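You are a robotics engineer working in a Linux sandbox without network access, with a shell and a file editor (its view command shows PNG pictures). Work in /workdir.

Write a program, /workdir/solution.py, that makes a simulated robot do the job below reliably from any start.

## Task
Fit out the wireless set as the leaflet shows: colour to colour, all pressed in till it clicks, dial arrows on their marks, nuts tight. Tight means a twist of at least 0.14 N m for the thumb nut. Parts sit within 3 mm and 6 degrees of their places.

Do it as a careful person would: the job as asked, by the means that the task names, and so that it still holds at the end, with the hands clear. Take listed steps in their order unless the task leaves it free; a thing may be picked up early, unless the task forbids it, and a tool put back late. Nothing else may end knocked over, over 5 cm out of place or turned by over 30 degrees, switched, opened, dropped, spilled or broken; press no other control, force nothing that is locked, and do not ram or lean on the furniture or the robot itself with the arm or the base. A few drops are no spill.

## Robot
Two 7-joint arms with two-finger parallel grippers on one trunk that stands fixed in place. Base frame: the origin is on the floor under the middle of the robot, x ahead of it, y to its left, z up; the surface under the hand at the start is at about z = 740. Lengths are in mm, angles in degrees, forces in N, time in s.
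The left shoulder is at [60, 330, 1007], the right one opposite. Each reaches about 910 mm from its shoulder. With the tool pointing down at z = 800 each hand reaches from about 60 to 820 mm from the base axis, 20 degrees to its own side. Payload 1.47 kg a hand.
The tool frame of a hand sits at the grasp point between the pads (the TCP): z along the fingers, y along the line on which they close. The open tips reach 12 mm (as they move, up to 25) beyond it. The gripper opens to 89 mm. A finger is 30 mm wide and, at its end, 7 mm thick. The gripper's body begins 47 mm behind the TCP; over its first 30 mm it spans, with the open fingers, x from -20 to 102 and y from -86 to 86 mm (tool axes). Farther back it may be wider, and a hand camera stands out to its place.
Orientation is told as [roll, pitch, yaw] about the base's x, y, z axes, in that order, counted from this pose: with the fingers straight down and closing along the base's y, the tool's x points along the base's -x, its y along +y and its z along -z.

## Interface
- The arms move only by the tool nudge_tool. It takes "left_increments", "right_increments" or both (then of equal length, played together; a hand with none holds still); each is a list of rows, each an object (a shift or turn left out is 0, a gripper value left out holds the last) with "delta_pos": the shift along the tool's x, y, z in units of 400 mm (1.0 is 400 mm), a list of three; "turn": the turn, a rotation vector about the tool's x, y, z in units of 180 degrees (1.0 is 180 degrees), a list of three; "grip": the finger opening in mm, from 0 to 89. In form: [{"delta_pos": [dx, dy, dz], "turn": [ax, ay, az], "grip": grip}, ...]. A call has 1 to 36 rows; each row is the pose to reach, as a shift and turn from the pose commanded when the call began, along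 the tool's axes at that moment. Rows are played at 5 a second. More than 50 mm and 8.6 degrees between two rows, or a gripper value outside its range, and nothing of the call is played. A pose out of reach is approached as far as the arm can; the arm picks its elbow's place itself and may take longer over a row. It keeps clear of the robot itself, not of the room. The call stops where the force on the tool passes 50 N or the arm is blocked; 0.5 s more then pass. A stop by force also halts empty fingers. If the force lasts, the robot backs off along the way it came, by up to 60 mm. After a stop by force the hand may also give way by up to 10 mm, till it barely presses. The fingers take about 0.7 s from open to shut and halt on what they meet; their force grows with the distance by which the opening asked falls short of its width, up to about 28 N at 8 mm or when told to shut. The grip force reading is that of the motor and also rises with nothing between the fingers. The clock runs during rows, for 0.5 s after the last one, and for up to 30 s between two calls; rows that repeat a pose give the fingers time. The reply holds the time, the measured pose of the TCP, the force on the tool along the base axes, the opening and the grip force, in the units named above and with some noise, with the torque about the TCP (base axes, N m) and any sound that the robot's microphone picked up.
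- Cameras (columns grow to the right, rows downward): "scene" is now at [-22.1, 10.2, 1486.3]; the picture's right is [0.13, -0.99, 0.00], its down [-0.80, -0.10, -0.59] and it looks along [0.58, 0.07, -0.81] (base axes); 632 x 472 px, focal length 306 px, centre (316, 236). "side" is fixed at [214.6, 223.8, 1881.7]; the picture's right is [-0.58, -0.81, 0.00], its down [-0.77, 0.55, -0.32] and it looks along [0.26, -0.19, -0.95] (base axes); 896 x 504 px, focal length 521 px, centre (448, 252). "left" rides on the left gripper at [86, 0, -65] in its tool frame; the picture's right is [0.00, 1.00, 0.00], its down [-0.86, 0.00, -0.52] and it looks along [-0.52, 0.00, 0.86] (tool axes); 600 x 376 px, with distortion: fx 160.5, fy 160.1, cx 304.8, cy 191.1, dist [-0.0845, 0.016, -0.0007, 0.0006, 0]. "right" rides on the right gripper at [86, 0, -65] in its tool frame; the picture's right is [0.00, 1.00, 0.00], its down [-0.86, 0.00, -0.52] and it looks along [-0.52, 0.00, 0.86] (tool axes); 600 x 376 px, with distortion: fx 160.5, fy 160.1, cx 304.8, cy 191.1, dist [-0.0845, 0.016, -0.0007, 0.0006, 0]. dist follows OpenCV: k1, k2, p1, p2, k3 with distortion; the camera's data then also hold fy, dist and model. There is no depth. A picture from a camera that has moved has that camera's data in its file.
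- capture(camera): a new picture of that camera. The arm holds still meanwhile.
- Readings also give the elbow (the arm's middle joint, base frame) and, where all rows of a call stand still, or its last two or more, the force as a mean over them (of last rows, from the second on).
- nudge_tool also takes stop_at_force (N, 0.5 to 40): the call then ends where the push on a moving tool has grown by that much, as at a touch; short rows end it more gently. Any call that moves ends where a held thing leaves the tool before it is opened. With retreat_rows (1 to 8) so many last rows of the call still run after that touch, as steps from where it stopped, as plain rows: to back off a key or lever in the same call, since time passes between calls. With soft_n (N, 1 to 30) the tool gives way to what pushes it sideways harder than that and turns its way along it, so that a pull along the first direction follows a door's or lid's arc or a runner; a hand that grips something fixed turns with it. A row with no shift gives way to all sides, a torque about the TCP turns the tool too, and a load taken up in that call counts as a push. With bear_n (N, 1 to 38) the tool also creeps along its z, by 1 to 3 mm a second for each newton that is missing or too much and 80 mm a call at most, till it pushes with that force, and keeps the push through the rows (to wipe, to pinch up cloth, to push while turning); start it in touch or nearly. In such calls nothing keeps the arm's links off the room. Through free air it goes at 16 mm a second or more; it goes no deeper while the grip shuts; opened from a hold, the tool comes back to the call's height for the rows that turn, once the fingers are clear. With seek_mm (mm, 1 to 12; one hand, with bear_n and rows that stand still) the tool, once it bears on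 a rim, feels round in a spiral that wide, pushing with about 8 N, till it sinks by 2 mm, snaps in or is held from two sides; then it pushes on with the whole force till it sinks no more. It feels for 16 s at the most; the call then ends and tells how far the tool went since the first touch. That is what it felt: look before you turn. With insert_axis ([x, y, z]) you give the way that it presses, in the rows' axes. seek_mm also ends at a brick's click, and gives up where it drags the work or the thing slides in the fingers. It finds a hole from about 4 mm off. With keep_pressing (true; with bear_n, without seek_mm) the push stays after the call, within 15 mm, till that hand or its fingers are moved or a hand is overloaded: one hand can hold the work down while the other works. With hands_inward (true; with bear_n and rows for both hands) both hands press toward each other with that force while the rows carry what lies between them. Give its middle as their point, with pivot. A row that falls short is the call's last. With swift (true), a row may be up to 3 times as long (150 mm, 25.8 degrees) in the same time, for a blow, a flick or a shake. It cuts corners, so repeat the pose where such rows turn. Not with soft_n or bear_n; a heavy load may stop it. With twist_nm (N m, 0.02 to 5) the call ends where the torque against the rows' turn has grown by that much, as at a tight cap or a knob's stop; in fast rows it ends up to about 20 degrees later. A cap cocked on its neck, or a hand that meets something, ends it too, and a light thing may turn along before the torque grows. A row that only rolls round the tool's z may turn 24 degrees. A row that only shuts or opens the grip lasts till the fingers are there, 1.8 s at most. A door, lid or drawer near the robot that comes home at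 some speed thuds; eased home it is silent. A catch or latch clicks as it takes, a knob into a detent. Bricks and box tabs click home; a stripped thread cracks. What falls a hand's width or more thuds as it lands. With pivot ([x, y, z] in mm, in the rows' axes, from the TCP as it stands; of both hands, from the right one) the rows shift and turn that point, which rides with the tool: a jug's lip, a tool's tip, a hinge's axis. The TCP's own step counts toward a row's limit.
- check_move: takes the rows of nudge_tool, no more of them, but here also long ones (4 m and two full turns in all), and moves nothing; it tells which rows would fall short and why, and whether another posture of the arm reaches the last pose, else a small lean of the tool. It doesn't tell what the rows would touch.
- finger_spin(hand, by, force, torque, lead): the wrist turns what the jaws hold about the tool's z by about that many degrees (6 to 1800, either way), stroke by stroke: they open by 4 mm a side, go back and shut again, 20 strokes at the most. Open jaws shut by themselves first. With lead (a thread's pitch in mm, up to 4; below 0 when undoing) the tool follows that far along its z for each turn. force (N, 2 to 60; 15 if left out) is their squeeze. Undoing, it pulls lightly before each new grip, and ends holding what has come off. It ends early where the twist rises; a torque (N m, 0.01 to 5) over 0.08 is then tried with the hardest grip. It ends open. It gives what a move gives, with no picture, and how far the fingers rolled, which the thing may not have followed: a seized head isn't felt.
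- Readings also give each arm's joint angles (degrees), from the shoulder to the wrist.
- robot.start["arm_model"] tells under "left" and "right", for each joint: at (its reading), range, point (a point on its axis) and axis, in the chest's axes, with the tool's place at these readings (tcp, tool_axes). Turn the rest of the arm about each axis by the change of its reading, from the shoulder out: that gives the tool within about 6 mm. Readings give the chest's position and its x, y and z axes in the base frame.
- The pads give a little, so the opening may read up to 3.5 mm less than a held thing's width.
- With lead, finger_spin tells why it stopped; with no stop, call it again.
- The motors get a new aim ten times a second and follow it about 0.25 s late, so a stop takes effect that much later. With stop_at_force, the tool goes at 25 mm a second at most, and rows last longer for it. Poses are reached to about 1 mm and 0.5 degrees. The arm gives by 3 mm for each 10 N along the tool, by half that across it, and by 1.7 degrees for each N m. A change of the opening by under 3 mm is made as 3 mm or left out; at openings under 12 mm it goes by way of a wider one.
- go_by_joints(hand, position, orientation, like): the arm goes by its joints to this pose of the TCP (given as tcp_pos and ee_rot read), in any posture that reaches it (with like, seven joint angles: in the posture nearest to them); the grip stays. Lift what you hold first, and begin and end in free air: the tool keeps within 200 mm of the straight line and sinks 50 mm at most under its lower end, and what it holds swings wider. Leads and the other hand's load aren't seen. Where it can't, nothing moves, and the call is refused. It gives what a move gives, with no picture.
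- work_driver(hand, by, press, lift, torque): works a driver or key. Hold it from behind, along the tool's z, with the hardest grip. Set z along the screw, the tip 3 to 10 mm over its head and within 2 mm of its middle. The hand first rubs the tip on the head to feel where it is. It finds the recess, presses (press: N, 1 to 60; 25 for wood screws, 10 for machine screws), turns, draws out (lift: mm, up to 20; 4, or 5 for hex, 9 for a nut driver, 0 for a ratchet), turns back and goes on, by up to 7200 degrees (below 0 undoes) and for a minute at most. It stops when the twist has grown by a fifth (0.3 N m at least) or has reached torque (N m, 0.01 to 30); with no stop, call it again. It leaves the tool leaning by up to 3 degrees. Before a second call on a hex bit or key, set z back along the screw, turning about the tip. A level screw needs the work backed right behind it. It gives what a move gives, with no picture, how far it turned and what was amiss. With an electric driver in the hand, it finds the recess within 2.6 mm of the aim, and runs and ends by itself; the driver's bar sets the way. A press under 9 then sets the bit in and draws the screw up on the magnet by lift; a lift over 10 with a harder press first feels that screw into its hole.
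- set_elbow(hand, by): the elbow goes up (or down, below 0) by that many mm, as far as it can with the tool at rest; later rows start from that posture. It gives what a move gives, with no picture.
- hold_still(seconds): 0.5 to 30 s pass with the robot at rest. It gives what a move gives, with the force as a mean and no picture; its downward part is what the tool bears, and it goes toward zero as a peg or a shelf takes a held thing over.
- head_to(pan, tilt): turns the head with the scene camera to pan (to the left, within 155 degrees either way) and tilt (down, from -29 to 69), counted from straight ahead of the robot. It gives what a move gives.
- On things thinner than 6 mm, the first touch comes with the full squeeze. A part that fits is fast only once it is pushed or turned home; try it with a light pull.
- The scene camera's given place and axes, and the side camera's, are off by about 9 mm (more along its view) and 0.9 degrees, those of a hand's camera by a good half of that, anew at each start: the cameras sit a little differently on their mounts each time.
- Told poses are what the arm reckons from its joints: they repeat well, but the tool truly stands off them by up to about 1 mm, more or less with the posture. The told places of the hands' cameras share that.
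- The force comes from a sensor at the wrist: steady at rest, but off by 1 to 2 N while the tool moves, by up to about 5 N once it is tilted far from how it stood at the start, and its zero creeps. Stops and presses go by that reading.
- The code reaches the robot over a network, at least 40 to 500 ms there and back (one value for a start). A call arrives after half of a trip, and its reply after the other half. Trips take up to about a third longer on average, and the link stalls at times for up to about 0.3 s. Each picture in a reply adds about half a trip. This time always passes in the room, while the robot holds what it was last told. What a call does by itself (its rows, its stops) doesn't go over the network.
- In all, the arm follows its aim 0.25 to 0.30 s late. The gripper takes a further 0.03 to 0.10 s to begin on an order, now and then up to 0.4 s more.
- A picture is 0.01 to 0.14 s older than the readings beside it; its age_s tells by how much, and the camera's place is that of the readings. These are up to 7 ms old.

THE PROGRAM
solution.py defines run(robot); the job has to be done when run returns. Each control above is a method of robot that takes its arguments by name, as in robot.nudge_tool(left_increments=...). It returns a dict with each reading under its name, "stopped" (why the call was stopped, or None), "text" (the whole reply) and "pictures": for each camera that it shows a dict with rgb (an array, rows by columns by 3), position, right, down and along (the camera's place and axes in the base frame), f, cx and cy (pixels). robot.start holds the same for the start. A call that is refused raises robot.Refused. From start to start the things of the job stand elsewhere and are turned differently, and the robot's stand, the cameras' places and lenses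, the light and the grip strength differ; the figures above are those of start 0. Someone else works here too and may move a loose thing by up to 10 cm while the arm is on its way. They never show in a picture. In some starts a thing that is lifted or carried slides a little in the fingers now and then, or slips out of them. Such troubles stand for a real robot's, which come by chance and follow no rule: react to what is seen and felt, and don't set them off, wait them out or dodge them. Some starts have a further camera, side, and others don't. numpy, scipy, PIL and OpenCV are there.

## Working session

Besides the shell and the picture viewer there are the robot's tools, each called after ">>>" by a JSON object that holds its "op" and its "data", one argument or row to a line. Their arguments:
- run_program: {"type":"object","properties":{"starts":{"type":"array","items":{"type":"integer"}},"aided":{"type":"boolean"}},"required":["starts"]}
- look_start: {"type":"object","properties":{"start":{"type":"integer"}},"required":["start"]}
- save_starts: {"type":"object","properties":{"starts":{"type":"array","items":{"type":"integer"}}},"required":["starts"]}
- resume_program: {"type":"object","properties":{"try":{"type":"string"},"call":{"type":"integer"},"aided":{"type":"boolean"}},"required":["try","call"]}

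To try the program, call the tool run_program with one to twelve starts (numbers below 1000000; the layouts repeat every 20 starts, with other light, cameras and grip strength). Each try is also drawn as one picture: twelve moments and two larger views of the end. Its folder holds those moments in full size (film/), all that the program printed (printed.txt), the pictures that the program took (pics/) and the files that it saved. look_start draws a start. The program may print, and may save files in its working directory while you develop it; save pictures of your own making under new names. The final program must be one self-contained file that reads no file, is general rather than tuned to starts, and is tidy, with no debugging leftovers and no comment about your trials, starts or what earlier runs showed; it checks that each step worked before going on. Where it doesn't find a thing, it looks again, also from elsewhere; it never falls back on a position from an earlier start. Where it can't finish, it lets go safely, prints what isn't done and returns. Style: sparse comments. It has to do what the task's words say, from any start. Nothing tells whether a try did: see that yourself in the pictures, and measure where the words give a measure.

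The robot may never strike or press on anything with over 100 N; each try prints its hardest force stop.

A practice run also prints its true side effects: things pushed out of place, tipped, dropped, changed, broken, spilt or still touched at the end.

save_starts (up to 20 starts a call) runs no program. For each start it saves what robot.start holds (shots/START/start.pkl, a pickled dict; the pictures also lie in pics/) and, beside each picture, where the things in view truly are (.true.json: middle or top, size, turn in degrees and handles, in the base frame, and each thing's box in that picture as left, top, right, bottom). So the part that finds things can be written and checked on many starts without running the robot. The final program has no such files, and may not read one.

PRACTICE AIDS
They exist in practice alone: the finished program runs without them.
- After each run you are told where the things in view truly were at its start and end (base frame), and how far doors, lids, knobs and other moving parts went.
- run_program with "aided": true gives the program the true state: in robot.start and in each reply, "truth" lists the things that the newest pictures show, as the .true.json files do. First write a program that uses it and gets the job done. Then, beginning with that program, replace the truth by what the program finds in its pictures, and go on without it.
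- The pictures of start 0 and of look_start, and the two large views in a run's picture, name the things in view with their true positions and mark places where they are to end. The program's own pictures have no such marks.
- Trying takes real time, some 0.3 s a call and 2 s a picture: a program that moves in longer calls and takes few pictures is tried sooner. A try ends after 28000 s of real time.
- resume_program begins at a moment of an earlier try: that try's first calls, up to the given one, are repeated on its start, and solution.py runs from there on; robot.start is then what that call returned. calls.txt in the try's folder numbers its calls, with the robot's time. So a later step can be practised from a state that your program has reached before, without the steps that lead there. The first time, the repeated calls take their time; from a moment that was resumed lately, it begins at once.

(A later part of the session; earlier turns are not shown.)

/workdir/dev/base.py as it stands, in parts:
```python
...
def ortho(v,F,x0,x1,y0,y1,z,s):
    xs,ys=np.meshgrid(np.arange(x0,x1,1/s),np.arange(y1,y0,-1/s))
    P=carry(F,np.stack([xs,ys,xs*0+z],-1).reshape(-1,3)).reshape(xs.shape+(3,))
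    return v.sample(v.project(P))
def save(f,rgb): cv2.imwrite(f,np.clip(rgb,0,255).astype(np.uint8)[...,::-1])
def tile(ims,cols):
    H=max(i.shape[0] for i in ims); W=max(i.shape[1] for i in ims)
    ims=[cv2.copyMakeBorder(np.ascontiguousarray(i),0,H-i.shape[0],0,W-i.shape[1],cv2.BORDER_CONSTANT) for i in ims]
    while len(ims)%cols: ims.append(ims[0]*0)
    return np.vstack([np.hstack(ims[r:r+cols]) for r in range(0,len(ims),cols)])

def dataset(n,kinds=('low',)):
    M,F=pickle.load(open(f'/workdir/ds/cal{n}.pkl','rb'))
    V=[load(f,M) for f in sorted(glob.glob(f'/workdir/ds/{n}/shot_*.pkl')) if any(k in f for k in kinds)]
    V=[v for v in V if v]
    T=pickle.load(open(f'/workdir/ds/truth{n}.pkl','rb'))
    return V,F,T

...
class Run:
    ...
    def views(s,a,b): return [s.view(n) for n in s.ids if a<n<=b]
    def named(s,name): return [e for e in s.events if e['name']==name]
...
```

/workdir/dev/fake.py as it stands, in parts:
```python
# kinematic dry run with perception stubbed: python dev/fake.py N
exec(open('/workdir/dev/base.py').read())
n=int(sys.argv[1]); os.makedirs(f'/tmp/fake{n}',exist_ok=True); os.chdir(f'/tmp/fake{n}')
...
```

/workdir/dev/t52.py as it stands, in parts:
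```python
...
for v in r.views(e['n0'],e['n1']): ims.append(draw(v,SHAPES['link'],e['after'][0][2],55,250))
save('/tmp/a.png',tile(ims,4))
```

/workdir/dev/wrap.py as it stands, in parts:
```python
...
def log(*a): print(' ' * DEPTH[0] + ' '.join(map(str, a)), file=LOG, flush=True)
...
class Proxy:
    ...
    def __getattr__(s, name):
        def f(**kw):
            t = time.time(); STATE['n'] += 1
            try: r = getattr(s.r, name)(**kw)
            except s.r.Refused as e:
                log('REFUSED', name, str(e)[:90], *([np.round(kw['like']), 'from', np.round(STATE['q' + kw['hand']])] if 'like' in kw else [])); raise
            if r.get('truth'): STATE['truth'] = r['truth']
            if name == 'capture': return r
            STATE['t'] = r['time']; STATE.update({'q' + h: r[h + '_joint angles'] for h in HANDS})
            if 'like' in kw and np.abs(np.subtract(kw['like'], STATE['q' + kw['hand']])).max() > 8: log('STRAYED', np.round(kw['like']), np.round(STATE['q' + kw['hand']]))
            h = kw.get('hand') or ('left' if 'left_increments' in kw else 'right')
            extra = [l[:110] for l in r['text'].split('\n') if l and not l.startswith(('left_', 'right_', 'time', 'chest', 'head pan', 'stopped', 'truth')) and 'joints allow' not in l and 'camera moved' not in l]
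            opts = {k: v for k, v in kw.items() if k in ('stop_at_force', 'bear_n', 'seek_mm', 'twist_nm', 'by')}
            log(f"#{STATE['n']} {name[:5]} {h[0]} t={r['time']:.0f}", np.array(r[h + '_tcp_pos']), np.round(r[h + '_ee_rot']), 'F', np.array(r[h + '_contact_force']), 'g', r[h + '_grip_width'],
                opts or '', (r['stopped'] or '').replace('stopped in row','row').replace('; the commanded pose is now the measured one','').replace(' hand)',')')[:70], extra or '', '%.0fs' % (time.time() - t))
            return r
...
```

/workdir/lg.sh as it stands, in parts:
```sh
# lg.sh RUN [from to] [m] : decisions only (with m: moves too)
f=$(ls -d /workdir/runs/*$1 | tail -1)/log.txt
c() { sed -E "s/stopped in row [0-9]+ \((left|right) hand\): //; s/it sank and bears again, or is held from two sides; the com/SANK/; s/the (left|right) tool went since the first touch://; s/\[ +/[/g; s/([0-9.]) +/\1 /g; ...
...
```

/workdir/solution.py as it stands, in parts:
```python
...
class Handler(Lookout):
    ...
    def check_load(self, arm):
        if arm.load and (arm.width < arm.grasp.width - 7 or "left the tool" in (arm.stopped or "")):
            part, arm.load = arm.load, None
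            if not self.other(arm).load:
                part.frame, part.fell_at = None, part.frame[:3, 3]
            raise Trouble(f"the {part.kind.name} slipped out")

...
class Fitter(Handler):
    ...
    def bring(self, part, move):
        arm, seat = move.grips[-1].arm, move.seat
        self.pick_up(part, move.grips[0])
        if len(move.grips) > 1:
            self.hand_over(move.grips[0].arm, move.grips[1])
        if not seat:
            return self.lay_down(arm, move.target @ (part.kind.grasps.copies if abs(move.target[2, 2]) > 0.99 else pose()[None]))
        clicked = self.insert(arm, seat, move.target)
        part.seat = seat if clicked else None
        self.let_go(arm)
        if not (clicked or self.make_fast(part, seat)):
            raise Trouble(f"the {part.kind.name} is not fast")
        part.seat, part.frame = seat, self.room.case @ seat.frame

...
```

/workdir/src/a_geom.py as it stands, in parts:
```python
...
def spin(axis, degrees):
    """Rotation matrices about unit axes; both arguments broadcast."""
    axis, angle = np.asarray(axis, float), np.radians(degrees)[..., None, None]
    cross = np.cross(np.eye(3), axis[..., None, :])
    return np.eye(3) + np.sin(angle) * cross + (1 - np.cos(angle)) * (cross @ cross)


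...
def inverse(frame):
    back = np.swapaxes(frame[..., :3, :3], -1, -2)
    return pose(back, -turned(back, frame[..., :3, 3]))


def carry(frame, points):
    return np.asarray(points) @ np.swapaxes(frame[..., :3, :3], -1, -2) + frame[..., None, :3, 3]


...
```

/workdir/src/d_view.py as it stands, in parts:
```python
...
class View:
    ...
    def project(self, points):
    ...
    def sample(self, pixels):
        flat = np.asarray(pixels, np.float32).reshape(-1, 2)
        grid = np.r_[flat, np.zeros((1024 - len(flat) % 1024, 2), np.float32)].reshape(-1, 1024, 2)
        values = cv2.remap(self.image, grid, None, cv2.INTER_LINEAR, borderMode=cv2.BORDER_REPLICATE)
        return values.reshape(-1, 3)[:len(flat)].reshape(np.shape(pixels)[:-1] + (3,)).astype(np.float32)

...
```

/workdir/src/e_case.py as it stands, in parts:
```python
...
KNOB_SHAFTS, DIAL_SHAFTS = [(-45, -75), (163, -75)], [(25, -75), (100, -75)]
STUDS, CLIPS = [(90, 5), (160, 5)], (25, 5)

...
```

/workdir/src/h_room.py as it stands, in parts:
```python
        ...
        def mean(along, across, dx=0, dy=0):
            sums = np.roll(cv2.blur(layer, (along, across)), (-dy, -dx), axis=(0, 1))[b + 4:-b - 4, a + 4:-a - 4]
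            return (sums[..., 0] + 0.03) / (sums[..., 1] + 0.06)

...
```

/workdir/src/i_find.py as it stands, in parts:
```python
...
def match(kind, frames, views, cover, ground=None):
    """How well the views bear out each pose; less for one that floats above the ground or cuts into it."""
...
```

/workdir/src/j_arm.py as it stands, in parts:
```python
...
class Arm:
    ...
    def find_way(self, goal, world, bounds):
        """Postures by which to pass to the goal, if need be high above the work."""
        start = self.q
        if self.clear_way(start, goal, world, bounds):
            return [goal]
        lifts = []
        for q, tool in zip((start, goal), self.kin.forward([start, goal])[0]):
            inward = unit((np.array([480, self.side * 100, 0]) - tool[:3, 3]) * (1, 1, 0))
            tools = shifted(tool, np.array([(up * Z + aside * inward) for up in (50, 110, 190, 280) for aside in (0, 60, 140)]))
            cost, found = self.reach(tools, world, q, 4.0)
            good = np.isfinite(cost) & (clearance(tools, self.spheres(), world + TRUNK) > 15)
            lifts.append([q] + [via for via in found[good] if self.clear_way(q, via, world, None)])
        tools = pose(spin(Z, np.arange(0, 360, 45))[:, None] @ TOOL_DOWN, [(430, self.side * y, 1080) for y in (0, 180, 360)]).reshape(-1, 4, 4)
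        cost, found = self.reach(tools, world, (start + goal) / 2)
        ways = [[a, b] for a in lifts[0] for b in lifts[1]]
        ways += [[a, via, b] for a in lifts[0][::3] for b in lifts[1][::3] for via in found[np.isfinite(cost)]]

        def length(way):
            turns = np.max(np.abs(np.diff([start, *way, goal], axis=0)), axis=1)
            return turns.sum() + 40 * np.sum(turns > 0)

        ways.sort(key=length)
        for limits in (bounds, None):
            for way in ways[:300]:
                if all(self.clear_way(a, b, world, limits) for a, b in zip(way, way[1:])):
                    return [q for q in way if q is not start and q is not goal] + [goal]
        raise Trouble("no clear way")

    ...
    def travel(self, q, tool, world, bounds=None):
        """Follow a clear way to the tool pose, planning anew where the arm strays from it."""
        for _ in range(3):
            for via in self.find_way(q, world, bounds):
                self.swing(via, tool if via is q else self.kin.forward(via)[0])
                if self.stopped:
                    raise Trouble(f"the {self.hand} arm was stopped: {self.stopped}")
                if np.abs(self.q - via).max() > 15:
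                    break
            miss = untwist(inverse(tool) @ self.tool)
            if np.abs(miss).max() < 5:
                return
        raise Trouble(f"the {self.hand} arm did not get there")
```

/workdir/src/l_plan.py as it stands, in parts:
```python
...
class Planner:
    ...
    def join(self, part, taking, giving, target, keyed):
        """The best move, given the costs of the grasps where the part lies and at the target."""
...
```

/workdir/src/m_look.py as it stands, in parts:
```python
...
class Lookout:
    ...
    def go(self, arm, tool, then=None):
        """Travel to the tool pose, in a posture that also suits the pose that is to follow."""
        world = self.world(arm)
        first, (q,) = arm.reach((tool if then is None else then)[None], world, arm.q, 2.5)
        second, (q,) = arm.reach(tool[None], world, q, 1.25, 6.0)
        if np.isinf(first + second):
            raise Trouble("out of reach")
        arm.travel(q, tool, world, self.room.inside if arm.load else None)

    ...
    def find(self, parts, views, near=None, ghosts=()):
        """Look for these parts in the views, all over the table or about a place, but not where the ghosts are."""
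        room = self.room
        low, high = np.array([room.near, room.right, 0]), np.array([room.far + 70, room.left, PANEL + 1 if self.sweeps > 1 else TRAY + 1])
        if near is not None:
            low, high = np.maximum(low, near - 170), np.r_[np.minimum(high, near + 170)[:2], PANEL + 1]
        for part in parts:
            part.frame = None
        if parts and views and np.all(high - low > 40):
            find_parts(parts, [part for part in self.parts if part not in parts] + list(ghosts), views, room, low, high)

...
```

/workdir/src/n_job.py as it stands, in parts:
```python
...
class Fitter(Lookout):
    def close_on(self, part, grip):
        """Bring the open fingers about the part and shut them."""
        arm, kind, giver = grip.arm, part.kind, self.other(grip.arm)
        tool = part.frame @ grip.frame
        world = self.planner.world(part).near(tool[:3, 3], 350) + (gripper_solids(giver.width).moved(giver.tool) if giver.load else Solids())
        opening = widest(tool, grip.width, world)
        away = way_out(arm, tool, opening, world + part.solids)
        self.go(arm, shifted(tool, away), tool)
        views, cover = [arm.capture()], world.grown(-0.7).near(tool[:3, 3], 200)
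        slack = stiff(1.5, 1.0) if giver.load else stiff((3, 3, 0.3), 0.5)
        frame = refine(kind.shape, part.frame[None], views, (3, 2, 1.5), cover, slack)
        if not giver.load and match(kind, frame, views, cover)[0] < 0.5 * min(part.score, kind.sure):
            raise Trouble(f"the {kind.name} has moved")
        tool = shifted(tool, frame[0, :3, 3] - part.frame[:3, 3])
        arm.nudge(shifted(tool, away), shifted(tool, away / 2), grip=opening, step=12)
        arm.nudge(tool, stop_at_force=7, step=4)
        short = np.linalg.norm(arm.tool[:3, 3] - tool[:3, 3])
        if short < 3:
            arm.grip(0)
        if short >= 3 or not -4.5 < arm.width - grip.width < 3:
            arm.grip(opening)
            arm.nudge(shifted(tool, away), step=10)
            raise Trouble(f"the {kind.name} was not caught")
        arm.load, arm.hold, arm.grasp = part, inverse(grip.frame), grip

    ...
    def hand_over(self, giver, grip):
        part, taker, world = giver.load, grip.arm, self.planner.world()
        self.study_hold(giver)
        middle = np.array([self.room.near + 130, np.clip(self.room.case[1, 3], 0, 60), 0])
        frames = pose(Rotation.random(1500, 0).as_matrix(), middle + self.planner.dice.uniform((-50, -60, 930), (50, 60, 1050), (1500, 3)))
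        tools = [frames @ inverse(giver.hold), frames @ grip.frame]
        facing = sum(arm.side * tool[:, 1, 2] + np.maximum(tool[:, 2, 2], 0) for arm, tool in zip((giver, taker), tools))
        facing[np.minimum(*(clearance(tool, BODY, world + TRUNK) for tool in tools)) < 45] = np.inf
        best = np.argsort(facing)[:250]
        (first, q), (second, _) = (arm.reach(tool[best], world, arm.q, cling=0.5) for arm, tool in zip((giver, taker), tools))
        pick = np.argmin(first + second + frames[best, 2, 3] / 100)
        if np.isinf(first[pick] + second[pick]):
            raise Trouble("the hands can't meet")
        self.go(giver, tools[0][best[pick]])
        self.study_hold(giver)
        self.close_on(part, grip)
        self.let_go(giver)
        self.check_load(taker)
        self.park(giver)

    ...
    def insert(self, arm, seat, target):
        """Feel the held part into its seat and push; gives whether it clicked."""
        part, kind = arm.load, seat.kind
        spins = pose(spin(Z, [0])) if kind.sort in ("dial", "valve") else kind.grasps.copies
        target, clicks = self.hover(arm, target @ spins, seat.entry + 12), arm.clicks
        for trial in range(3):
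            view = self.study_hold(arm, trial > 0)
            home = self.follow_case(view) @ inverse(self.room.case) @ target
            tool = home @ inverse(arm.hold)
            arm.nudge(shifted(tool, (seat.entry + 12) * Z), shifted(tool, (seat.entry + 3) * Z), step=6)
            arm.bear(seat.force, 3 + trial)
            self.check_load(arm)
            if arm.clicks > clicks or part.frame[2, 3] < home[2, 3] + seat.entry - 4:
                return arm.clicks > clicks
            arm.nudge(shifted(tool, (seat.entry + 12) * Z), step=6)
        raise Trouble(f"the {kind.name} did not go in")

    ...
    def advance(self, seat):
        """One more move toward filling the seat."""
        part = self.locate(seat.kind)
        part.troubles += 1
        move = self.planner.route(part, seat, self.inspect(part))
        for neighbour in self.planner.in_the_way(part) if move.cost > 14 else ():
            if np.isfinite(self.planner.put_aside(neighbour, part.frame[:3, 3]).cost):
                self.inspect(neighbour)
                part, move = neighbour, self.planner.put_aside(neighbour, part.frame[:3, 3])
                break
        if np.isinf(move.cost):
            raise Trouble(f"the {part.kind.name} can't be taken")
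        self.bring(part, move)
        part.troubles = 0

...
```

```bash
cd /workdir
cat > dev/sm.py <<'E'
# per-run summary of troubles: python dev/sm.py 010 [start]
import sys,glob,re,collections
for d in sorted(glob.glob(f'/workdir/runs/{sys.argv[1]}_*{sys.argv[2] if len(sys.argv)>2 else ""}')):
    L=open(d+'/log.txt').read().split('\n'); out=[]; cur=None; C=collections.Counter()
    for i,l in enumerate(L,1):
        s=l.strip()
        if l.startswith('> advance'):
            name=l.split('seat ')[-1]; name=name.replace(' valve','V').replace(' plug','P').replace(' coil','C')
            if not out or out[-1][0]!=name or done: out.append([name,[]])
            done=False; rest=False
        m=re.match(r'! (advance|set_arrow) TROUBLE (.*)',l)
        if m:
            t=m.group(2)
            for a,b in (('not where','lost'),('not caught','miss'),('has moved','moved'),("can't be taken",'cant'),('did not go in','notin'),('not fast','loose'),('slipped','slip'),('left the tool','slip'),('no room','noroom'),('no clear','noway'),('out of reach','reach'),('stopped','STOP'),('get there','stray'),("can't meet",'nomeet')):
                if a in t: t=b; break
            out[-1][1].append(f'{t}@{i}')
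        if s.startswith('> lay_down') and l.startswith(' >') and not any(x.startswith('> recover') for x in L[max(0,i-3):i]): out[-1][1].append('rest'); rest=True
        if s.startswith('> press_home'): out[-1][1].append('press')
        if s.startswith('> hand_over'): out[-1][1].append('h')
        if "'seek_mm': 4" in s or "'seek_mm': 5" in s: out[-1][1].append(f'again@{i}')
        if l.startswith('> review'): (out[-1][1] if out else []).append('rv')
        if l.startswith('< advance') and not rest: done=True
        for k in ('REFUSED','STRAYED','~ no clear way','~ out of reach'):
            if s.startswith(k): C[k]+=1
    print(d[-3:],'; '.join(f"{n}:{','.join(t)}" for n,t in out if [x for x in t if x!='h']),dict(C),L[-2][:60])
E
python dev/sm.py 010; sort -k2 -n /tmp/mem.txt | tail -1
```

```text
301 link:moved@104; nut:rest; cartridge:press,press,loose@382,again@437,press,press,loose@476,press,press,loose@545,rv,press,press,loose@697,press,press,loose@777,press,press,loose@847,rv,press,press,loose@978,press,press,loose@1047,press,press; greenC:press; redC:press; creamC:h,press; silverV:moved@1712,rest; blueV:rest; silverV:rest; orangeV:rest,noway@2075 {'STRAYED': 15, 'REFUSED': 4, '~ no clear way': 10} END 15:09:30 cpu 123 rss 582 t 2706.5
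303 link:miss@157,miss@180,lost@202,rv,loose@320,lost@347,lost@372,rv,rv,rv,rv; nut:lost@654,lost@683,lost@712,lost@739,rv,rv,lost@887,lost@915,again@964,loose@977,lost@998,rv,rv,lost@1140,rv,lost@1230,rv,rv,lost@1375,lost@1413,h,miss@1473,rv; cartridge:lost@1589,lost@1617,moved@1639,lost@1663,miss@1690,slip@1719,slip@1743,lost@1765,lost@1791,miss@1820; knob:lost@1867,lost@1888; redP:lost@1915,lost@1941,lost@1965,miss@1994,miss@2025,miss@2054,miss@2081,miss@2108,h,again@2207,again@2220,notin@2224,rest,miss@2267; yellowP:lost@2299,again@2348,again@2358,notin@2363,again@2440,again@2450,notin@2455,loose@2537,lost@2559,slip@2602,lost@2638,again@2709,again@2729,notin@2734,rest,again@2797,again@2806,notin@2811,loose@2891; blueP:miss@2931,lost@2967,lost@3008,h {'~ out of reach': 7, 'STRAYED': 26, '~ no clear way': 23, 'REFUSED': 20}   END 15:30:21 cpu 654 rss 543 t 4001.7
308 nut:moved@134; nut:lost@228; knob:lost@396,miss@425,miss@455,rv,miss@547,miss@580,miss@610,rv,press; redP:noway@910,rest,noway@968,rest,lost@1008,rv,lost@1082; yellowP:h,stray@1178,rest,h; blueP:lost@1292,lost@1319,miss@1345,rv; greenC:press; redC:press; creamC:lost@1591,lost@1621,lost@1651,rv,cant@1724,cant@1743,cant@1761,rv,cant@1831,cant@1854,cant@1878,rv,cant@1946; silverV:rest; blueV:rest; silverV:rest; orangeV:stray@2300,stray@2322,stray@2344,rv,stray@2409,stray@2431,stray@2453,rv,stray@2516,stray@2538,stray@2560,rv,stray@2622; creamC:press; orangeV:stray@2702,stray@2724,rv,STOP@2785,stray@2807,stray@2829,rv,stray@2891,stray@2913,stray@2935,rv,stray@2997,stray@3019 {'STRAYED': 26, '~ out of reach': 9, '~ no clear way': 54, 'REFUSED': 8} END 15:22:57 cpu 282 rss 580 t 3612.6
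309 cartridge:press,press,loose@352,press,press,loose@420,cant@438,rv,press,press,loose@574,press,press,loose@646,press,press,loose@716,rv,press,press,loose@854,press,press,loose@925,press,press,loose@995,rv,press,press,loose@1129; redP:h,again@1439,again@1463,notin@1467,rest,lost@1509,again@1559,again@1571,notin@1575,rest,rv,h; blueP:lost@1811,h; greenC:press; redC:press; creamC:cant@2000,cant@2019,cant@2038,rv,cant@2107,cant@2126,cant@2145,rv,cant@2213,cant@2232,cant@2251,rv,cant@2320; silverV:rest,noroom@2355,rest,moved@2396,rest,again@2496,again@2500,again@2503,notin@2508,rest,noroom@2562,lost@2622,rv; blueV:rest; silverV:miss@2852,miss@2883,miss@2916,rv,slip@2990,rest {'STRAYED': 26, '~ out of reach': 8, 'REFUSED': 28, '~ no clear way': 41}   END 15:35:58 cpu 190 rss 579 t 4001.3
311 cartridge:miss@270,press,press,loose@353,press,press,loose@435,rv,press; redP:cant@796,cant@813,cant@831,rv,cant@899,cant@918,cant@935,rv,cant@1005,cant@1022,cant@1040,rv,cant@1112; yellowP:h,again@1202,again@1211,notin@1216,rest,lost@1251,rv,rv,rv; redC:h,press; creamC:press; silverV:rest,rv,rv,rv; silverV:rest,lost@1962,rest,press,noroom@2073; orangeV:rest; redP:cant@2244,cant@2263,rv,cant@2316,cant@2335,cant@2352,rv,cant@2408,cant@2426,cant@2443,rv,cant@2500,cant@2518,rv {'~ out of reach': 3, 'STRAYED': 15, 'REFUSED': 11, '~ no clear way': 5} END 15:14:43 cpu 159 rss 580 t 3268.8
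313 cartridge:miss@272,press,press,loose@349,press,press,loose@429,rv,press,press,loose@572,press,press,loose@650,press,press,loose@729,rv,press,press,loose@864,press,press,loose@941,press,press,loose@1019,rv,press,press,loose@1161; knob:lost@1229; redP:h,again@1468; blueP:noroom@1571,rest,noroom@1625,rest,noroom@1681,rest,rv,noroom@1790,rest,reach@1831,reach@1850,rv,noway@1922,reach@1940,noroom@1973,rest,rv,noway@2067; redC:press; creamC:press; silverV:rest; blueV:rest; silverV:rest; orangeV:rest; blueP:noway@2675,noway@2694,rv,reach@2753,noroom@2788,rest,noway@2832,rv {'~ out of reach': 6, 'STRAYED': 16, '~ no clear way': 82, 'REFUSED': 2}   END 15:32:43 cpu 217 rss 581 t 4002.2
314 link:loose@121; cartridge:miss@313,press; redP:lost@613; greenC:press; redC:reach@851,h,press; silverV:rest,lost@1058,rest,rest,lost@1178,lost@1208,rest,lost@1281,rv,rest; blueV:rest; silverV:rest; orangeV:cant@1646,cant@1670,cant@1688,rv,rv,cant@1779,cant@1797,cant@1815,rv,rv,cant@1909,cant@1927,cant@1951,rv,rv,cant@2042,cant@2060,cant@2078,rv,rv,cant@2174,cant@2199,cant@2223,rv,rv,cant@2318,cant@2342,cant@2360,rv,rv,cant@2454,cant@2478 {'~ out of reach': 7, 'STRAYED': 13, '~ no clear way': 7, 'REFUSED': 10} END 15:13:04 cpu 153 rss 579 t 3318.9
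316 nut:noroom@247; cartridge:press,press,loose@398,press,press,loose@469,press,press,loose@540,rv,press,press,loose@671,press,press,loose@744,press,press,loose@821,rv,press,press,loose@964,press,press,loose@1035,press,press,loose@1105,rv,press,press,loose@1235; greenC:press; redC:press; creamC:press; silverV:rest; blueV:lost@1940,h,rest; silverV:cant@2093,cant@2113,cant@2132,rv,rest; orangeV:rest; cartridge:miss@2399,press {'STRAYED': 11, '~ out of reach': 3, 'REFUSED': 4, '~ no clear way': 11} END 15:32:57 cpu 141 rss 551 t 3752.3
317 link:loose@130; nut:noway@206,h; cartridge:press,press,loose@417,press,press,loose@497,press,press,loose@577,rv,again@697,press,press,loose@737,press,press,loose@809,press; knob:press; knob:lost@950; redP:rv,rv,rv; blueP:again@1364,again@1378,notin@1383,h; greenC:press; redC:press; creamC:press; silverV:moved@1672,moved@1695,stray@1720,rest; blueV:rest,noroom@1861,rest,rest; silverV:stray@2011,rv,miss@2080,lost@2097,rv,rest; orangeV:rest,rv,rv,rv {'STRAYED': 17, '~ no clear way': 21, 'REFUSED': 6} END 15:23:50 cpu 168 rss 564 t 3519.9
318 nut:cant@203; cartridge:press,press,loose@339,miss@362,press; knob:noway@483; redP:rest,press; yellowP:reach@761,reach@786; blueP:h,rv; greenC:press; redC:press; creamC:press; silverV:rest,rest; blueV:rest; orangeV:rest {'STRAYED': 8, '~ no clear way': 13, '~ out of reach': 2, 'REFUSED': 10} END 14:53:55 cpu 102 rss 571 t 2179.1
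14:53:32 1767 0.33
```

```bash
cd /workdir && cat > lg.sh <<'E'
# lg.sh RUN from to [m] : decisions only (with m: moves too)
f=$(ls -d /workdir/runs/*$1 | tail -1)/log.txt
c() { sed -E "s/stopped in row [0-9]+ \((left|right) hand\): //; s/it sank and bears again, or is held from two sides; the com[a-z]*/SANK/; s/the (left|right) tool went since the first touch://; s/the force on the tool changed by as much as was/FORCE/; s/\[ +/[/g; s/([0-9.]) +/\1 /g; s/stop_at_force/saf/; s/'//g; s/ cpu [0-9.]+//; s/ [0-9]+s$//; s/\. / /g; s/\.\]/]/g; s/F \[-?0(\.[0-9])? -?0(\.[0-9])? -?0(\.[0-9])?\] //"; }
if [ "$4" = m ]; then grep -n "" $f | sed -n "${2},${3}p" | c | cut -c1-${W:-200}; else grep -n "" $f | sed -n "${2},${3}p" | grep -vE "^[0-9]+: *#[0-9]+ (go_by|nudge).*[0-9]   +[0-9]+s$" | grep -vE "> (size_up|follow_case|best_spin|let_go|study_hold|route|find|sweep|close_on|insert|height_in|press_home|recover|survey|fit_hold|inspect|in_the_way|put_aside|review|lay_down|tighten|seek_near)|< (let_go|advance|sweep|inspect|recover|survey|find |fit_hold|study_hold|review)|STRAYED|REFUSED" | c | cut -c1-${W:-200}; fi
E
bash lg.sh 301 305 385; for r in 301 309 313 316 317 318 314 308 311; do echo $r $(awk '/> advance.*seat cartridge/{f=1} /seat knob/{f=0} f' runs/010*$r/log.txt | grep -E "bear_n|stop_at_force': 40" | sed -E 's/.*t=[0-9]+ \[ *([-0-9.]+) +([-0-9.]+) +([0-9.]+)\] \[ *([-0-9.]+) +([-0-9.]+) +([-0-9.]+)\].*(bear_n|stop_at_force)/\7 \3 p\5/; s/stop_at_force/P/; s/bear_n/B/; s/: .*snap.*/ SNAP/; s/: .*//' | tr -d "'" | tr '\n' ',' | cut -c1-330); done
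```

```text
310: < height_in 0.77 <nut [551.5 -29.2 840 ] z[0 0 100] x-112 s=0.77 | T-off [-1.5 -0.8 -1 ] yaw=55.0 tilt=0>
312:> advance <cartridge [455.6 -255 766.1] z[0 -100 0] x180 s=0.56 | T-off [-1.6 -0 -0.1] yaw=-90.0 tilt=4> seat cartridge
319:  < size_up True <cartridge [454.9 -255.5 765.5] z[-1 100 0] x1 s=0.56 | T-off [-0.9 0.5 0.5] yaw=-90.0 tilt=4>
322: < route move 7.2 [grip right w12 [22.5 -0 13 ] z[-87 0 -50] x-0] -> [550.7 105.7 828 ] z[1 -100 0] x-180 SEAT
326:  #272 nudge r t=675 [454.7 -242.4 788.1] [0 30 91] g 32.3 {saf: 7}  
328: < close_on  <cartridge [454.9 -255.5 765.5] z[-1 100 0] x1 s=0.56 | T-off [-1.9 0.5 0.5] yaw=-90.0 tilt=4>
340:  #281 nudge r t=699 [550.1 94.2 852.9] [0 30 -89] g 11.9 {bear_n: 38, seek_mm: 3} row 3 (right): it sank and bears again, or is held from two sides [ [-1.1, 1.9, -1.7]]
341: < insert False right <cartridge [550.1 107.1 830.4] z[1 -100 0] x143 s=0.56 | T-off [-0.1 -1.1 0.6] yaw=90.0 tilt=8>
353: < height_in 2.77 <cartridge [550.6 105.9 830.8] z[0 -100 0] x-90 s=0.63 | T-off [-0.6 0.1 0.2] yaw=90.0 tilt=8>
358:  #295 nudge r t=722 [550.9 105.5 861.5] [0 -0 -150] F [-1.5 -1 4.5] g 0.0 {saf: 40} row 25 (right): FORCE asked; 
360: < press_home False <cartridge [550.6 105.9 830.8] z[0 -100 0] x-90 s=0.63 | T-off [-0.6 1.1 -0.8] yaw=90.0 tilt=8>
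366: < height_in 3.24 <cartridge [550.8 105.8 831.2] z[-1 -100 0] x-90 s=0.55 | T-off [-0.8 1.2 -1.2] yaw=90.0 tilt=8>
373:  #308 nudge l t=747 [551.5 105.9 860.9] [-0 -0 -165] F [-1.9 0.8 3.3] g 0.0 {saf: 40} row 23 (left): FORCE asked;  
375: < press_home False <cartridge [550.8 105.8 831.2] z[-1 -100 0] x-90 s=0.55 | T-off [-0.8 1.2 -1.2] yaw=90.0 tilt=7>
380: < height_in 3.02 <cartridge [550.7 105.9 831 ] z[1 -100 1] x-90 s=0.74 | T-off [-0.7 1.1 -1 ] yaw=90.0 tilt=7>
381: ~ the cartridge is not fast
382:! advance TROUBLE the cartridge is not fast
385:> advance <cartridge [550.7 105.9 831 ] z[1 -100 1] x-90 s=0.74 | T-off [-0.7 1.1 -1 ] yaw=90.0 tilt=7> seat cartridge
301 B 852.9 p30.,P 861.5 p-0.,P 860.9 p-0.,B 849.7 p-12.,B 846.7 p-7., #368 nudge l t=856 [551.7 106.2 861. ] [-0. 0. 45.] F [-1.5 1.3 3.5] g 0.0 {P,P 860.8 p0.,B 845.4 p-2.,P 861.1 p0.,P 860.7 p0.,B 844.8 p4.,P 860.5 p0.,P 860.2 p0.,B 844.4 p-1.,P 861.1 p0.,P 860.8 p-0.,B 844.9 p-3.,P 861.1 p0.,P 860.9 p0.,B 845.6 p-2.,P 860.9
309 #273 nudge r t=761 [580.1 -2.8 854. ] [ 2. 32. -92.] F [-2.1 -0.8 2.8] g 12.0 {B,P 860.8 p0., #296 nudge r t=805 [582.8 11.2 861. ] [ 0. -0. -45.] F [-1.2 -0.3 2.9] g 0.0 {P, #321 nudge l t=859 [580.5 9.4 844. ] [ -1. 0. -94.] F [-0.6 -3.2 6.3] g 11.7 {B,P 861.6 p-0.,P 861.6 p1.,B 843.9 p0.,P 861.6 p-0.,P 861.9
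313 B 854.6 p31.,P 861.4 p-1.,P 861.4 p-0.,B 843.8 p-2.,P 861.4 p-0.,P 861.3 p0.,B 843.6 p-1.,P 861.5 p-0.,P 861.5 p0.,B 843.5 p-1.,P 861.4 p-0.,P 861.4 p0.,B 843.7 p-1.,P 861.2 p-0.,P 861.4 p0.,B 846.8 p62.,P 860.9 p1.,P 861.1 p0.,B 843.4 p-0.,P 861.1 p0., #725 nudge l t=1623 [633.5 96.3 861. ] [-1. -1. 15.] F [0.6 0.5 3.4] g 0.0
316 B 846.8 p-2.,P 861.1 p1.,P 861.3 p-0.,B 843.8 p0., #353 nudge l t=980 [604.6 54.5 862. ] [-1. -1. 15.] F [-0.8 -0.3 3.5] g 0.0 {P,P 861.8 p0.,B 844.1 p0.,P 861.9 p-0.,P 861.9 p0.,B 844.2 p1.,P 862.1 p-0.,P 861.7 p0.,B 849.5 p34.,P 861.3 p0.,P 861.4 p-0.,B 848.1 p35., #617 nudge r t=1511 [601.9 55.3 860. ] [ 1. 0. -135.
317 B 854.6 p32.,P 858.8 p0.,P 862.1 p0.,B 843.8 p-0., #386 nudge l t=972 [653.6 61.1 862. ] [ 0. -0. -135.] F [-0.6 1.5 2.6] g 0.0 {P,P 862.2 p-0.,B 843.6 p-0., #445 nudge l t=1082 [653.6 60.8 862. ] [ 0. -0. -135.] F [-1.7 1.7 3.1] g 0.0 {P,P 862.1 p0.,B 849.1 p14.,B 843.7 p0.,P 862.1 p0.,P 861.9 p0.,B 843.7 p-0.,P
318 B 845.5 p3., #270 nudge l t=733 [551. 104.5 861. ] [-0. 0. 15.] F [-1.3 1.4 4.6] g 0.0 {P,P 861.2 p0.,B 845.2 p9.,P 858.2 p-0. SNAP,
314 B 850.5 p-35.,P 858.4 p-0. SNAP,
308 B 843.3 p-0. SNAP,
311 B 852.1 p-30.,P 860.4 p0.,P 860.6 p0.,B 849.2 p39.,P 860.7 p0., #353 nudge l t=892 [650.7 154.2 861. ] [-1. 0. 45.] F [-0.9 1.4 3.5] g 0.0 {P, #435 nudge l t=1017 [648.8 157.1 843. ] [ 0. -2. -90.] F [-2.5 0.3 2.5] g 11.5 {B,P 857.5 p0. SNAP,
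```

```bash
cd /workdir && cat > dev/t53.py <<'E'
exec(open('/workdir/dev/base.py').read())
ims=[]
for n in (1,8,13):
    V,F,T=dataset(n,('cal',))
    for x in (-8,52):
        c=carry(F,[(x,5,825)])[0]
        v=min(V,key=lambda v:abs((carry(inverse(F),[v.eye])[0])[0]-x)+.3*np.linalg.norm(v.eye-c))
        im=(255*(ortho(v,F,-18,62,-15,25,826,4)/255)**.6).astype(np.uint8).copy()
        for xx in (-6,22,50): cv2.line(im,(int((xx+18)*4),0),(int((xx+18)*4),25),(0,255,0),1)
        cv2.putText(im,str(carry(inverse(F),[v.eye])[0].round()),(2,155),0,.38,(255,0,255),1); ims.append(im)
save('/tmp/a.png',tile(ims,3))
# marks
for n in range(20):
    V,F,T=dataset(n,('cal',)); out=[]
    for x,y in DIAL_SHAFTS:
        a=np.arange(-180,180,.5); P=carry(F,np.array([x,y,818.3])+(spin(Z,a)@Y)[:,None]*np.arange(35,41,.5)[:,None])
        L=np.median([v.sample(v.project(P)).mean((1,2)) for v in V],axis=0); L=ndimage.gaussian_filter1d(L,4,mode='wrap'); w=np.maximum(L-(L.max()+np.median(L))/2,0); out.append(round(float(a@w/w.sum()),1))
    print(n,out,end='; ')
E
python dev/t53.py
```

```text
0 [-0.1, -0.2]; 1 [0.1, 0.5]; 2 [0.1, 0.2]; 3 [0.1, -0.0]; 4 [0.3, 0.3]; 5 [0.2, -0.4]; 6 [-0.1, 0.2]; 7 [0.2, 0.1]; 8 [0.2, 0.2]; 9 [0.0, -0.3]; 10 [0.2, 0.1]; 11 [0.0, 0.2]; 12 [-0.1, -0.2]; 13 [0.2, -0.1]; 14 [0.1, -0.2]; 15 [-0.0, -0.2]; 16 [0.1, 0.2]; 17 [0.1, -0.1]; 18 [0.4, 0.9]; 19 [0.7, 0.7]; 
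```

View /tmp/a.png

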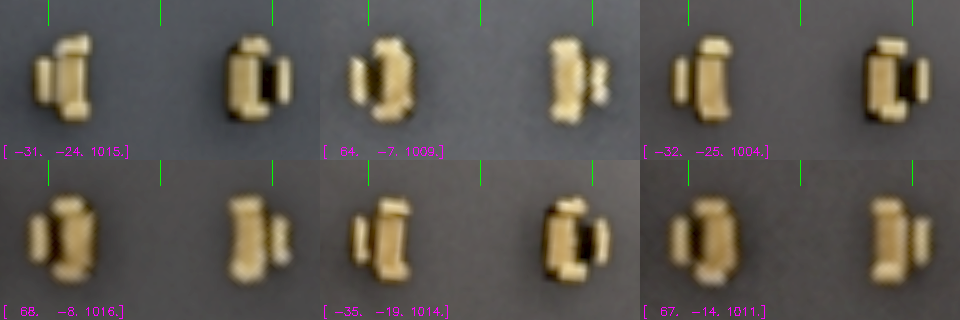

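```bash
cd /workdir && sed -i 's/STUDS, CLIPS = \[(90, 5), (160, 5)\], (25, 5)/STUDS, CLIPS = [(90, 5), (160, 5)], (22, 5)/' src/e_case.py && cat > dev/ins.py <<'E'
# seek results per seat kind: python dev/ins.py 010 coil
import sys,glob,re
for d in sorted(glob.glob(f'/workdir/runs/{sys.argv[1]}_*')):
    if d.endswith('010_start303'): continue
    cur=''; out=[]
    for l in open(d+'/log.txt'):
        if l.startswith('> advance'): cur=l.split('seat ')[-1].strip()
        if sys.argv[2] not in cur: continue
        if "'bear_n'" in l:
            w=re.search(r'touch: \[(.*?)\]',l); r=re.search(r'\] \[(.*?)\]',l).group(1).split()
            why='S' if 'it sank' in l else (l.split('}')[1].split("['")[0].strip()[-40:] or 'N')
            out.append(f"| {cur[:2]} t{float(r[0]):.0f},{float(r[1]):.0f} {why} {w.group(1).replace(',','') if w else ''}{' SNAP' if 'snap' in l else ''}")
        if l.startswith(' < insert') and 'T-off' in l: out.append('T'+re.sub(r' +',' ',l.split('T-off ')[1].strip().split(' cpu')[0]).replace('yaw=','').replace('tilt=','t'))
        if '< press_home' in l: out.append('P'+l.split()[2][0])
        if '< height_in' in l: out.append('h'+l.split()[2][:4].replace('<','N'))
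    print(d[-3:],' '.join(out)[:420])
E
python dev/ins.py 010 coil
```

```text
301 | gr t-0,31 N 1.1 -0.2 -0.7 T[ -1.2 -0.3 -12.9] -90.0 t1> h1.31 PT | re t-1,-30 N 0.3 1.0 -1.1 T[ 0.1 0.8 -12.6] -90.0 t1> h1.45 PT | cr t-0,0 N 0.7 -0.7 0.0 T[ -0.6 0.7 -14. ] -91.0 t1> h2.62 PT
308 | gr t0,30 N 0.7 1.1 -1.1 T[ -0.5 -0.7 -12.6] -90.0 t2> h1.79 PT | re t-1,15 N 0.8 -1.2 -0.1 T[ -1.3 0.4 -14.4] -90.0 t1> h1.75 PT | cr t-0,-0 N 0.5 -0.6 -0.1 T[ 0.6 -0.1 -12.7] -90.0 t0> h2.11 PT
309 | gr t-1,30 N 0.7 -0.8 -0.4 T[ -0. -0.6 -13.4] -91.0 t1> h2.11 PT | re t0,15 N 0.7 1.1 -0.2 T[ 0.1 -0.7 -12.7] -92.0 t1> h2.71 PT
311 | gr t-1,48 S -0.7 1.9 -13.4 SNAP T[ -1.5 -0.1 -12.7] -90.0 t0> | re t0,31 N -1.4 0.0 -0.7 T[ -0.8 0. -12.6] 90.0 t1> h2.42 PT | cr t0,-30 N -0.9 1.1 -0.6 T[ 0.3 0.8 -13.3] -91.0 t1> h2.80 PT
313 | gr t-0,47 S -0.3 1.6 -13.8 SNAP T[ -2.1 -0.6 -17. ] -85.0 t0> | re t-1,-30 N 1.0 1.3 -1.1 T[ -1.9 -1. -13.7] -84.0 t1> h2.09 PT | cr t-0,-30 N 1.1 1.2 -0.4 T[ -2.4 -0.2 -12.7] -86.0 t1> h1.68 PT
314 | gr t0,45 N 1.5 0.4 -0.7 T[ -1. 0.3 -15.5] -89.0 t0> h1.58 PT | re t-1,-30 N 0.5 1.3 -0.4 T[ -0.1 0.2 -13.1] 90.0 t1> h2.59 PT | cr t0,-2 S 1.4 0.1 -11.5 SNAP T[ 0.4 0.2 -14.4] -90.0 t0>
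316 | gr t0,30 N 1.1 0.9 -0.5 T[ -0.1 0.3 -12.8] -91.0 t1> h1.44 PT | re t0,-31 N 0.9 0.6 -0.9 T[ -0.8 -0.1 -13. ] -91.0 t1> h1.54 PT | cr t0,15 N -1.7 1.8 -0.3 T[ 1.9 -0.5 -12.7] -91.0 t2> h2.39 PT
317 | gr t-1,46 N 0.2 -0.5 -0.5 T[ -1.9 0.2 -13.5] -91.0 t0> h1.87 PT | re t-0,-30 N 1.1 0.9 -0.8 T[ -1.9 -0.5 -12. ] -91.0 t1> h1.96 PT | cr t0,-30 N 0.5 1.1 -0.8 T[ -0.4 0.6 -13.3] -90.0 t2> h2.24 PT
318 | gr t0,30 N 1.5 0.7 -0.7 T[ -0.7 -0.7 -13.4] -90.0 t1> h0.85 PT | re t0,-30 N 0.2 1.2 -1.0 T[ -0.2 0.1 -13.2] -91.0 t2> h1.73 PT | cr t-1,15 N 0.3 -0.7 -0.1 T[ 0.4 -0.4 -12.4] -91.0 t0> h2.42 PT
```

```bash
cd /workdir && for r in 301 308 309 311 313 314 316 317 318; do echo $r $(awk '/> advance.*seat dial/{f=1} /seat red plug/{f=0} f' runs/010*$r/log.txt | grep -E "TEST|< best_spin|twist_nm|< set_arrow|< insert" | sed -E 's/.*< best_spin .* x(-?[0-9]+) ([0-9.]+)\].*/[\1 \2]/; s/.*twist_nm.: 0.6\}(.{0,30}).*/TURN\1/; s/.*< set_arrow (True|False).*yaw=([-0-9.]+).*/\1 T\2 |/; s/.*< insert.*yaw=([-0-9.]+).*/T\1/; s/ +/ /g' | tr '\n' ' '); done; grep -h "< survey" -m1 runs/010*308/log.txt | cut -c1-100; grep -n "twist_nm" runs/010*/log.txt | cut -c1-250 | head -5
```

```text
301 [87 0.61] [-85 0.57] T-94.0 [-96 0.58] TURN 5s [-88 0.56] True T-89.0 | [109 0.49] [-87 0.59] T-89.0 [-91 0.45] True T-89.0 |
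308 [-56 0.42] [-84 0.53] T-93.0 [-86 0.43] TURN 2s [-90 0.42] True T-96.0 | [-27 0.44] [-84 0.60] T-95.0 [-94 0.38] TURN 3s [-90 0.38] True T-90.0 |
309 [136 0.58] [-86 0.44] T-95.0 [-98 0.41] TURN ['stops so far: 1, the harde [-92 0.41] True T-90.0 | [-89 0.47] [-94 0.59] T-90.0 [-88 0.51] TURN ['stops so far: 1, the harde [-95 0.45] True T-93.0 |
311 [-12 0.47] TEST dial 12 off [-80 0.57] T-78.0 [-82 0.46] TURN 4s [-92 0.46] True T-86.0 | [11 0.60] [-85 0.33] T-89.0 [-89 0.50] True T-89.0 |
313 [10 0.47] TEST dial 12 off [-77 0.58] T-72.0 [-70 0.54] TURN 8s [-85 0.53] True T-86.0 | [11 0.49] [-82 0.63] T-85.0 [-85 0.47] True T-85.0 |
314 [43 0.62] [-88 0.44] T-88.0 [-87 0.53] True T-88.0 | [142 0.55] [-92 0.58] T-88.0 [-87 0.48] True T-88.0 |
316 [168 0.52] [-92 0.62] T-91.0 [-93 0.48] TURN 4s [-89 0.48] True T-88.0 | [120 0.55] [-98 0.35] T-88.0 [-87 0.50] TURN 4s [-91 0.47] True T-91.0 |
317 [175 0.67] [-90 0.52] T-93.0 [-88 0.49] True T-93.0 | [100 0.46] [-91 0.57] T-90.0 [-90 0.49] < set_arrow True cpu 0.6
318 [-122 0.48] [-101 0.30] T-91.0 [-92 0.46] True T-91.0 | [-62 0.41] [-85 0.34] T-86.0 [-84 0.42] TURN 4s [-94 0.41] TURN 3s [-89 0.44] True T-89.0 |
< survey  cpu 27.1
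runs/010_start301/log.txt:1271: #955 nudge l t=1806 [469.8 105.4 851.6] [ 0. -0. 96.] F [-2.9 -0.7  0.4] g 34.6 {'twist_nm': 0.6}   5s
runs/010_start308/log.txt:779: #603 nudge r t=1215 [497.5  24.8 852.5] [   0.   -0. -123.] F [-0.4 -0.5 -0.4] g 34.8 {'twist_nm': 0.6}   2s
runs/010_start308/log.txt:842: #645 nudge r t=1280 [498.8 -49.8 852.2] [  0.   0. -10.] F [-0.9  0.8 -0.3] g 34.3 {'twist_nm': 0.6}   3s
runs/010_start309/log.txt:1270: #955 nudge r t=1947 [501.9  12.6 852. ] [ -0.   0. 126.] F [ 2.1  1.9 -0.5] g 34.8 {'twist_nm': 0.6}  ['stops so far: 1, the hardest at 56 N'] 5s
runs/010_start309/log.txt:1335: #999 nudge r t=2027 [498.8 -62.7 852.4] [  -0.   -0. -124.] F [-2.7 -0.3  0.4] g 34.8 {'twist_nm': 0.6}  ['stops so far: 1, the hardest at 56 N'] 3s
```

```bash
cd /workdir && cat > dev/t54.py <<'E'
exec(open('/workdir/dev/base.py').read())
ims=[]
for name in ('308','311','318'):
    r=Run(name); e=r.named('set_arrow')[0]; home=r.room.case@e['args'][1][2]; V=r.views(e['n0'],e['n1'])
    for v in V[:4]:
        im=(255*(ortho(v,home,-34,34,-34,34,11,3.6)/255)**.7).astype(np.uint8).copy()
        cv2.putText(im,str(carry(inverse(home),[v.eye])[0].round()),(2,12),0,.38,(255,0,255),1); ims.append(im)
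    while len(ims)%4: ims.append(ims[0]*0)
save('/tmp/a.png',tile(ims,4))
E
python dev/t54.py
```

```text
(no output)
```

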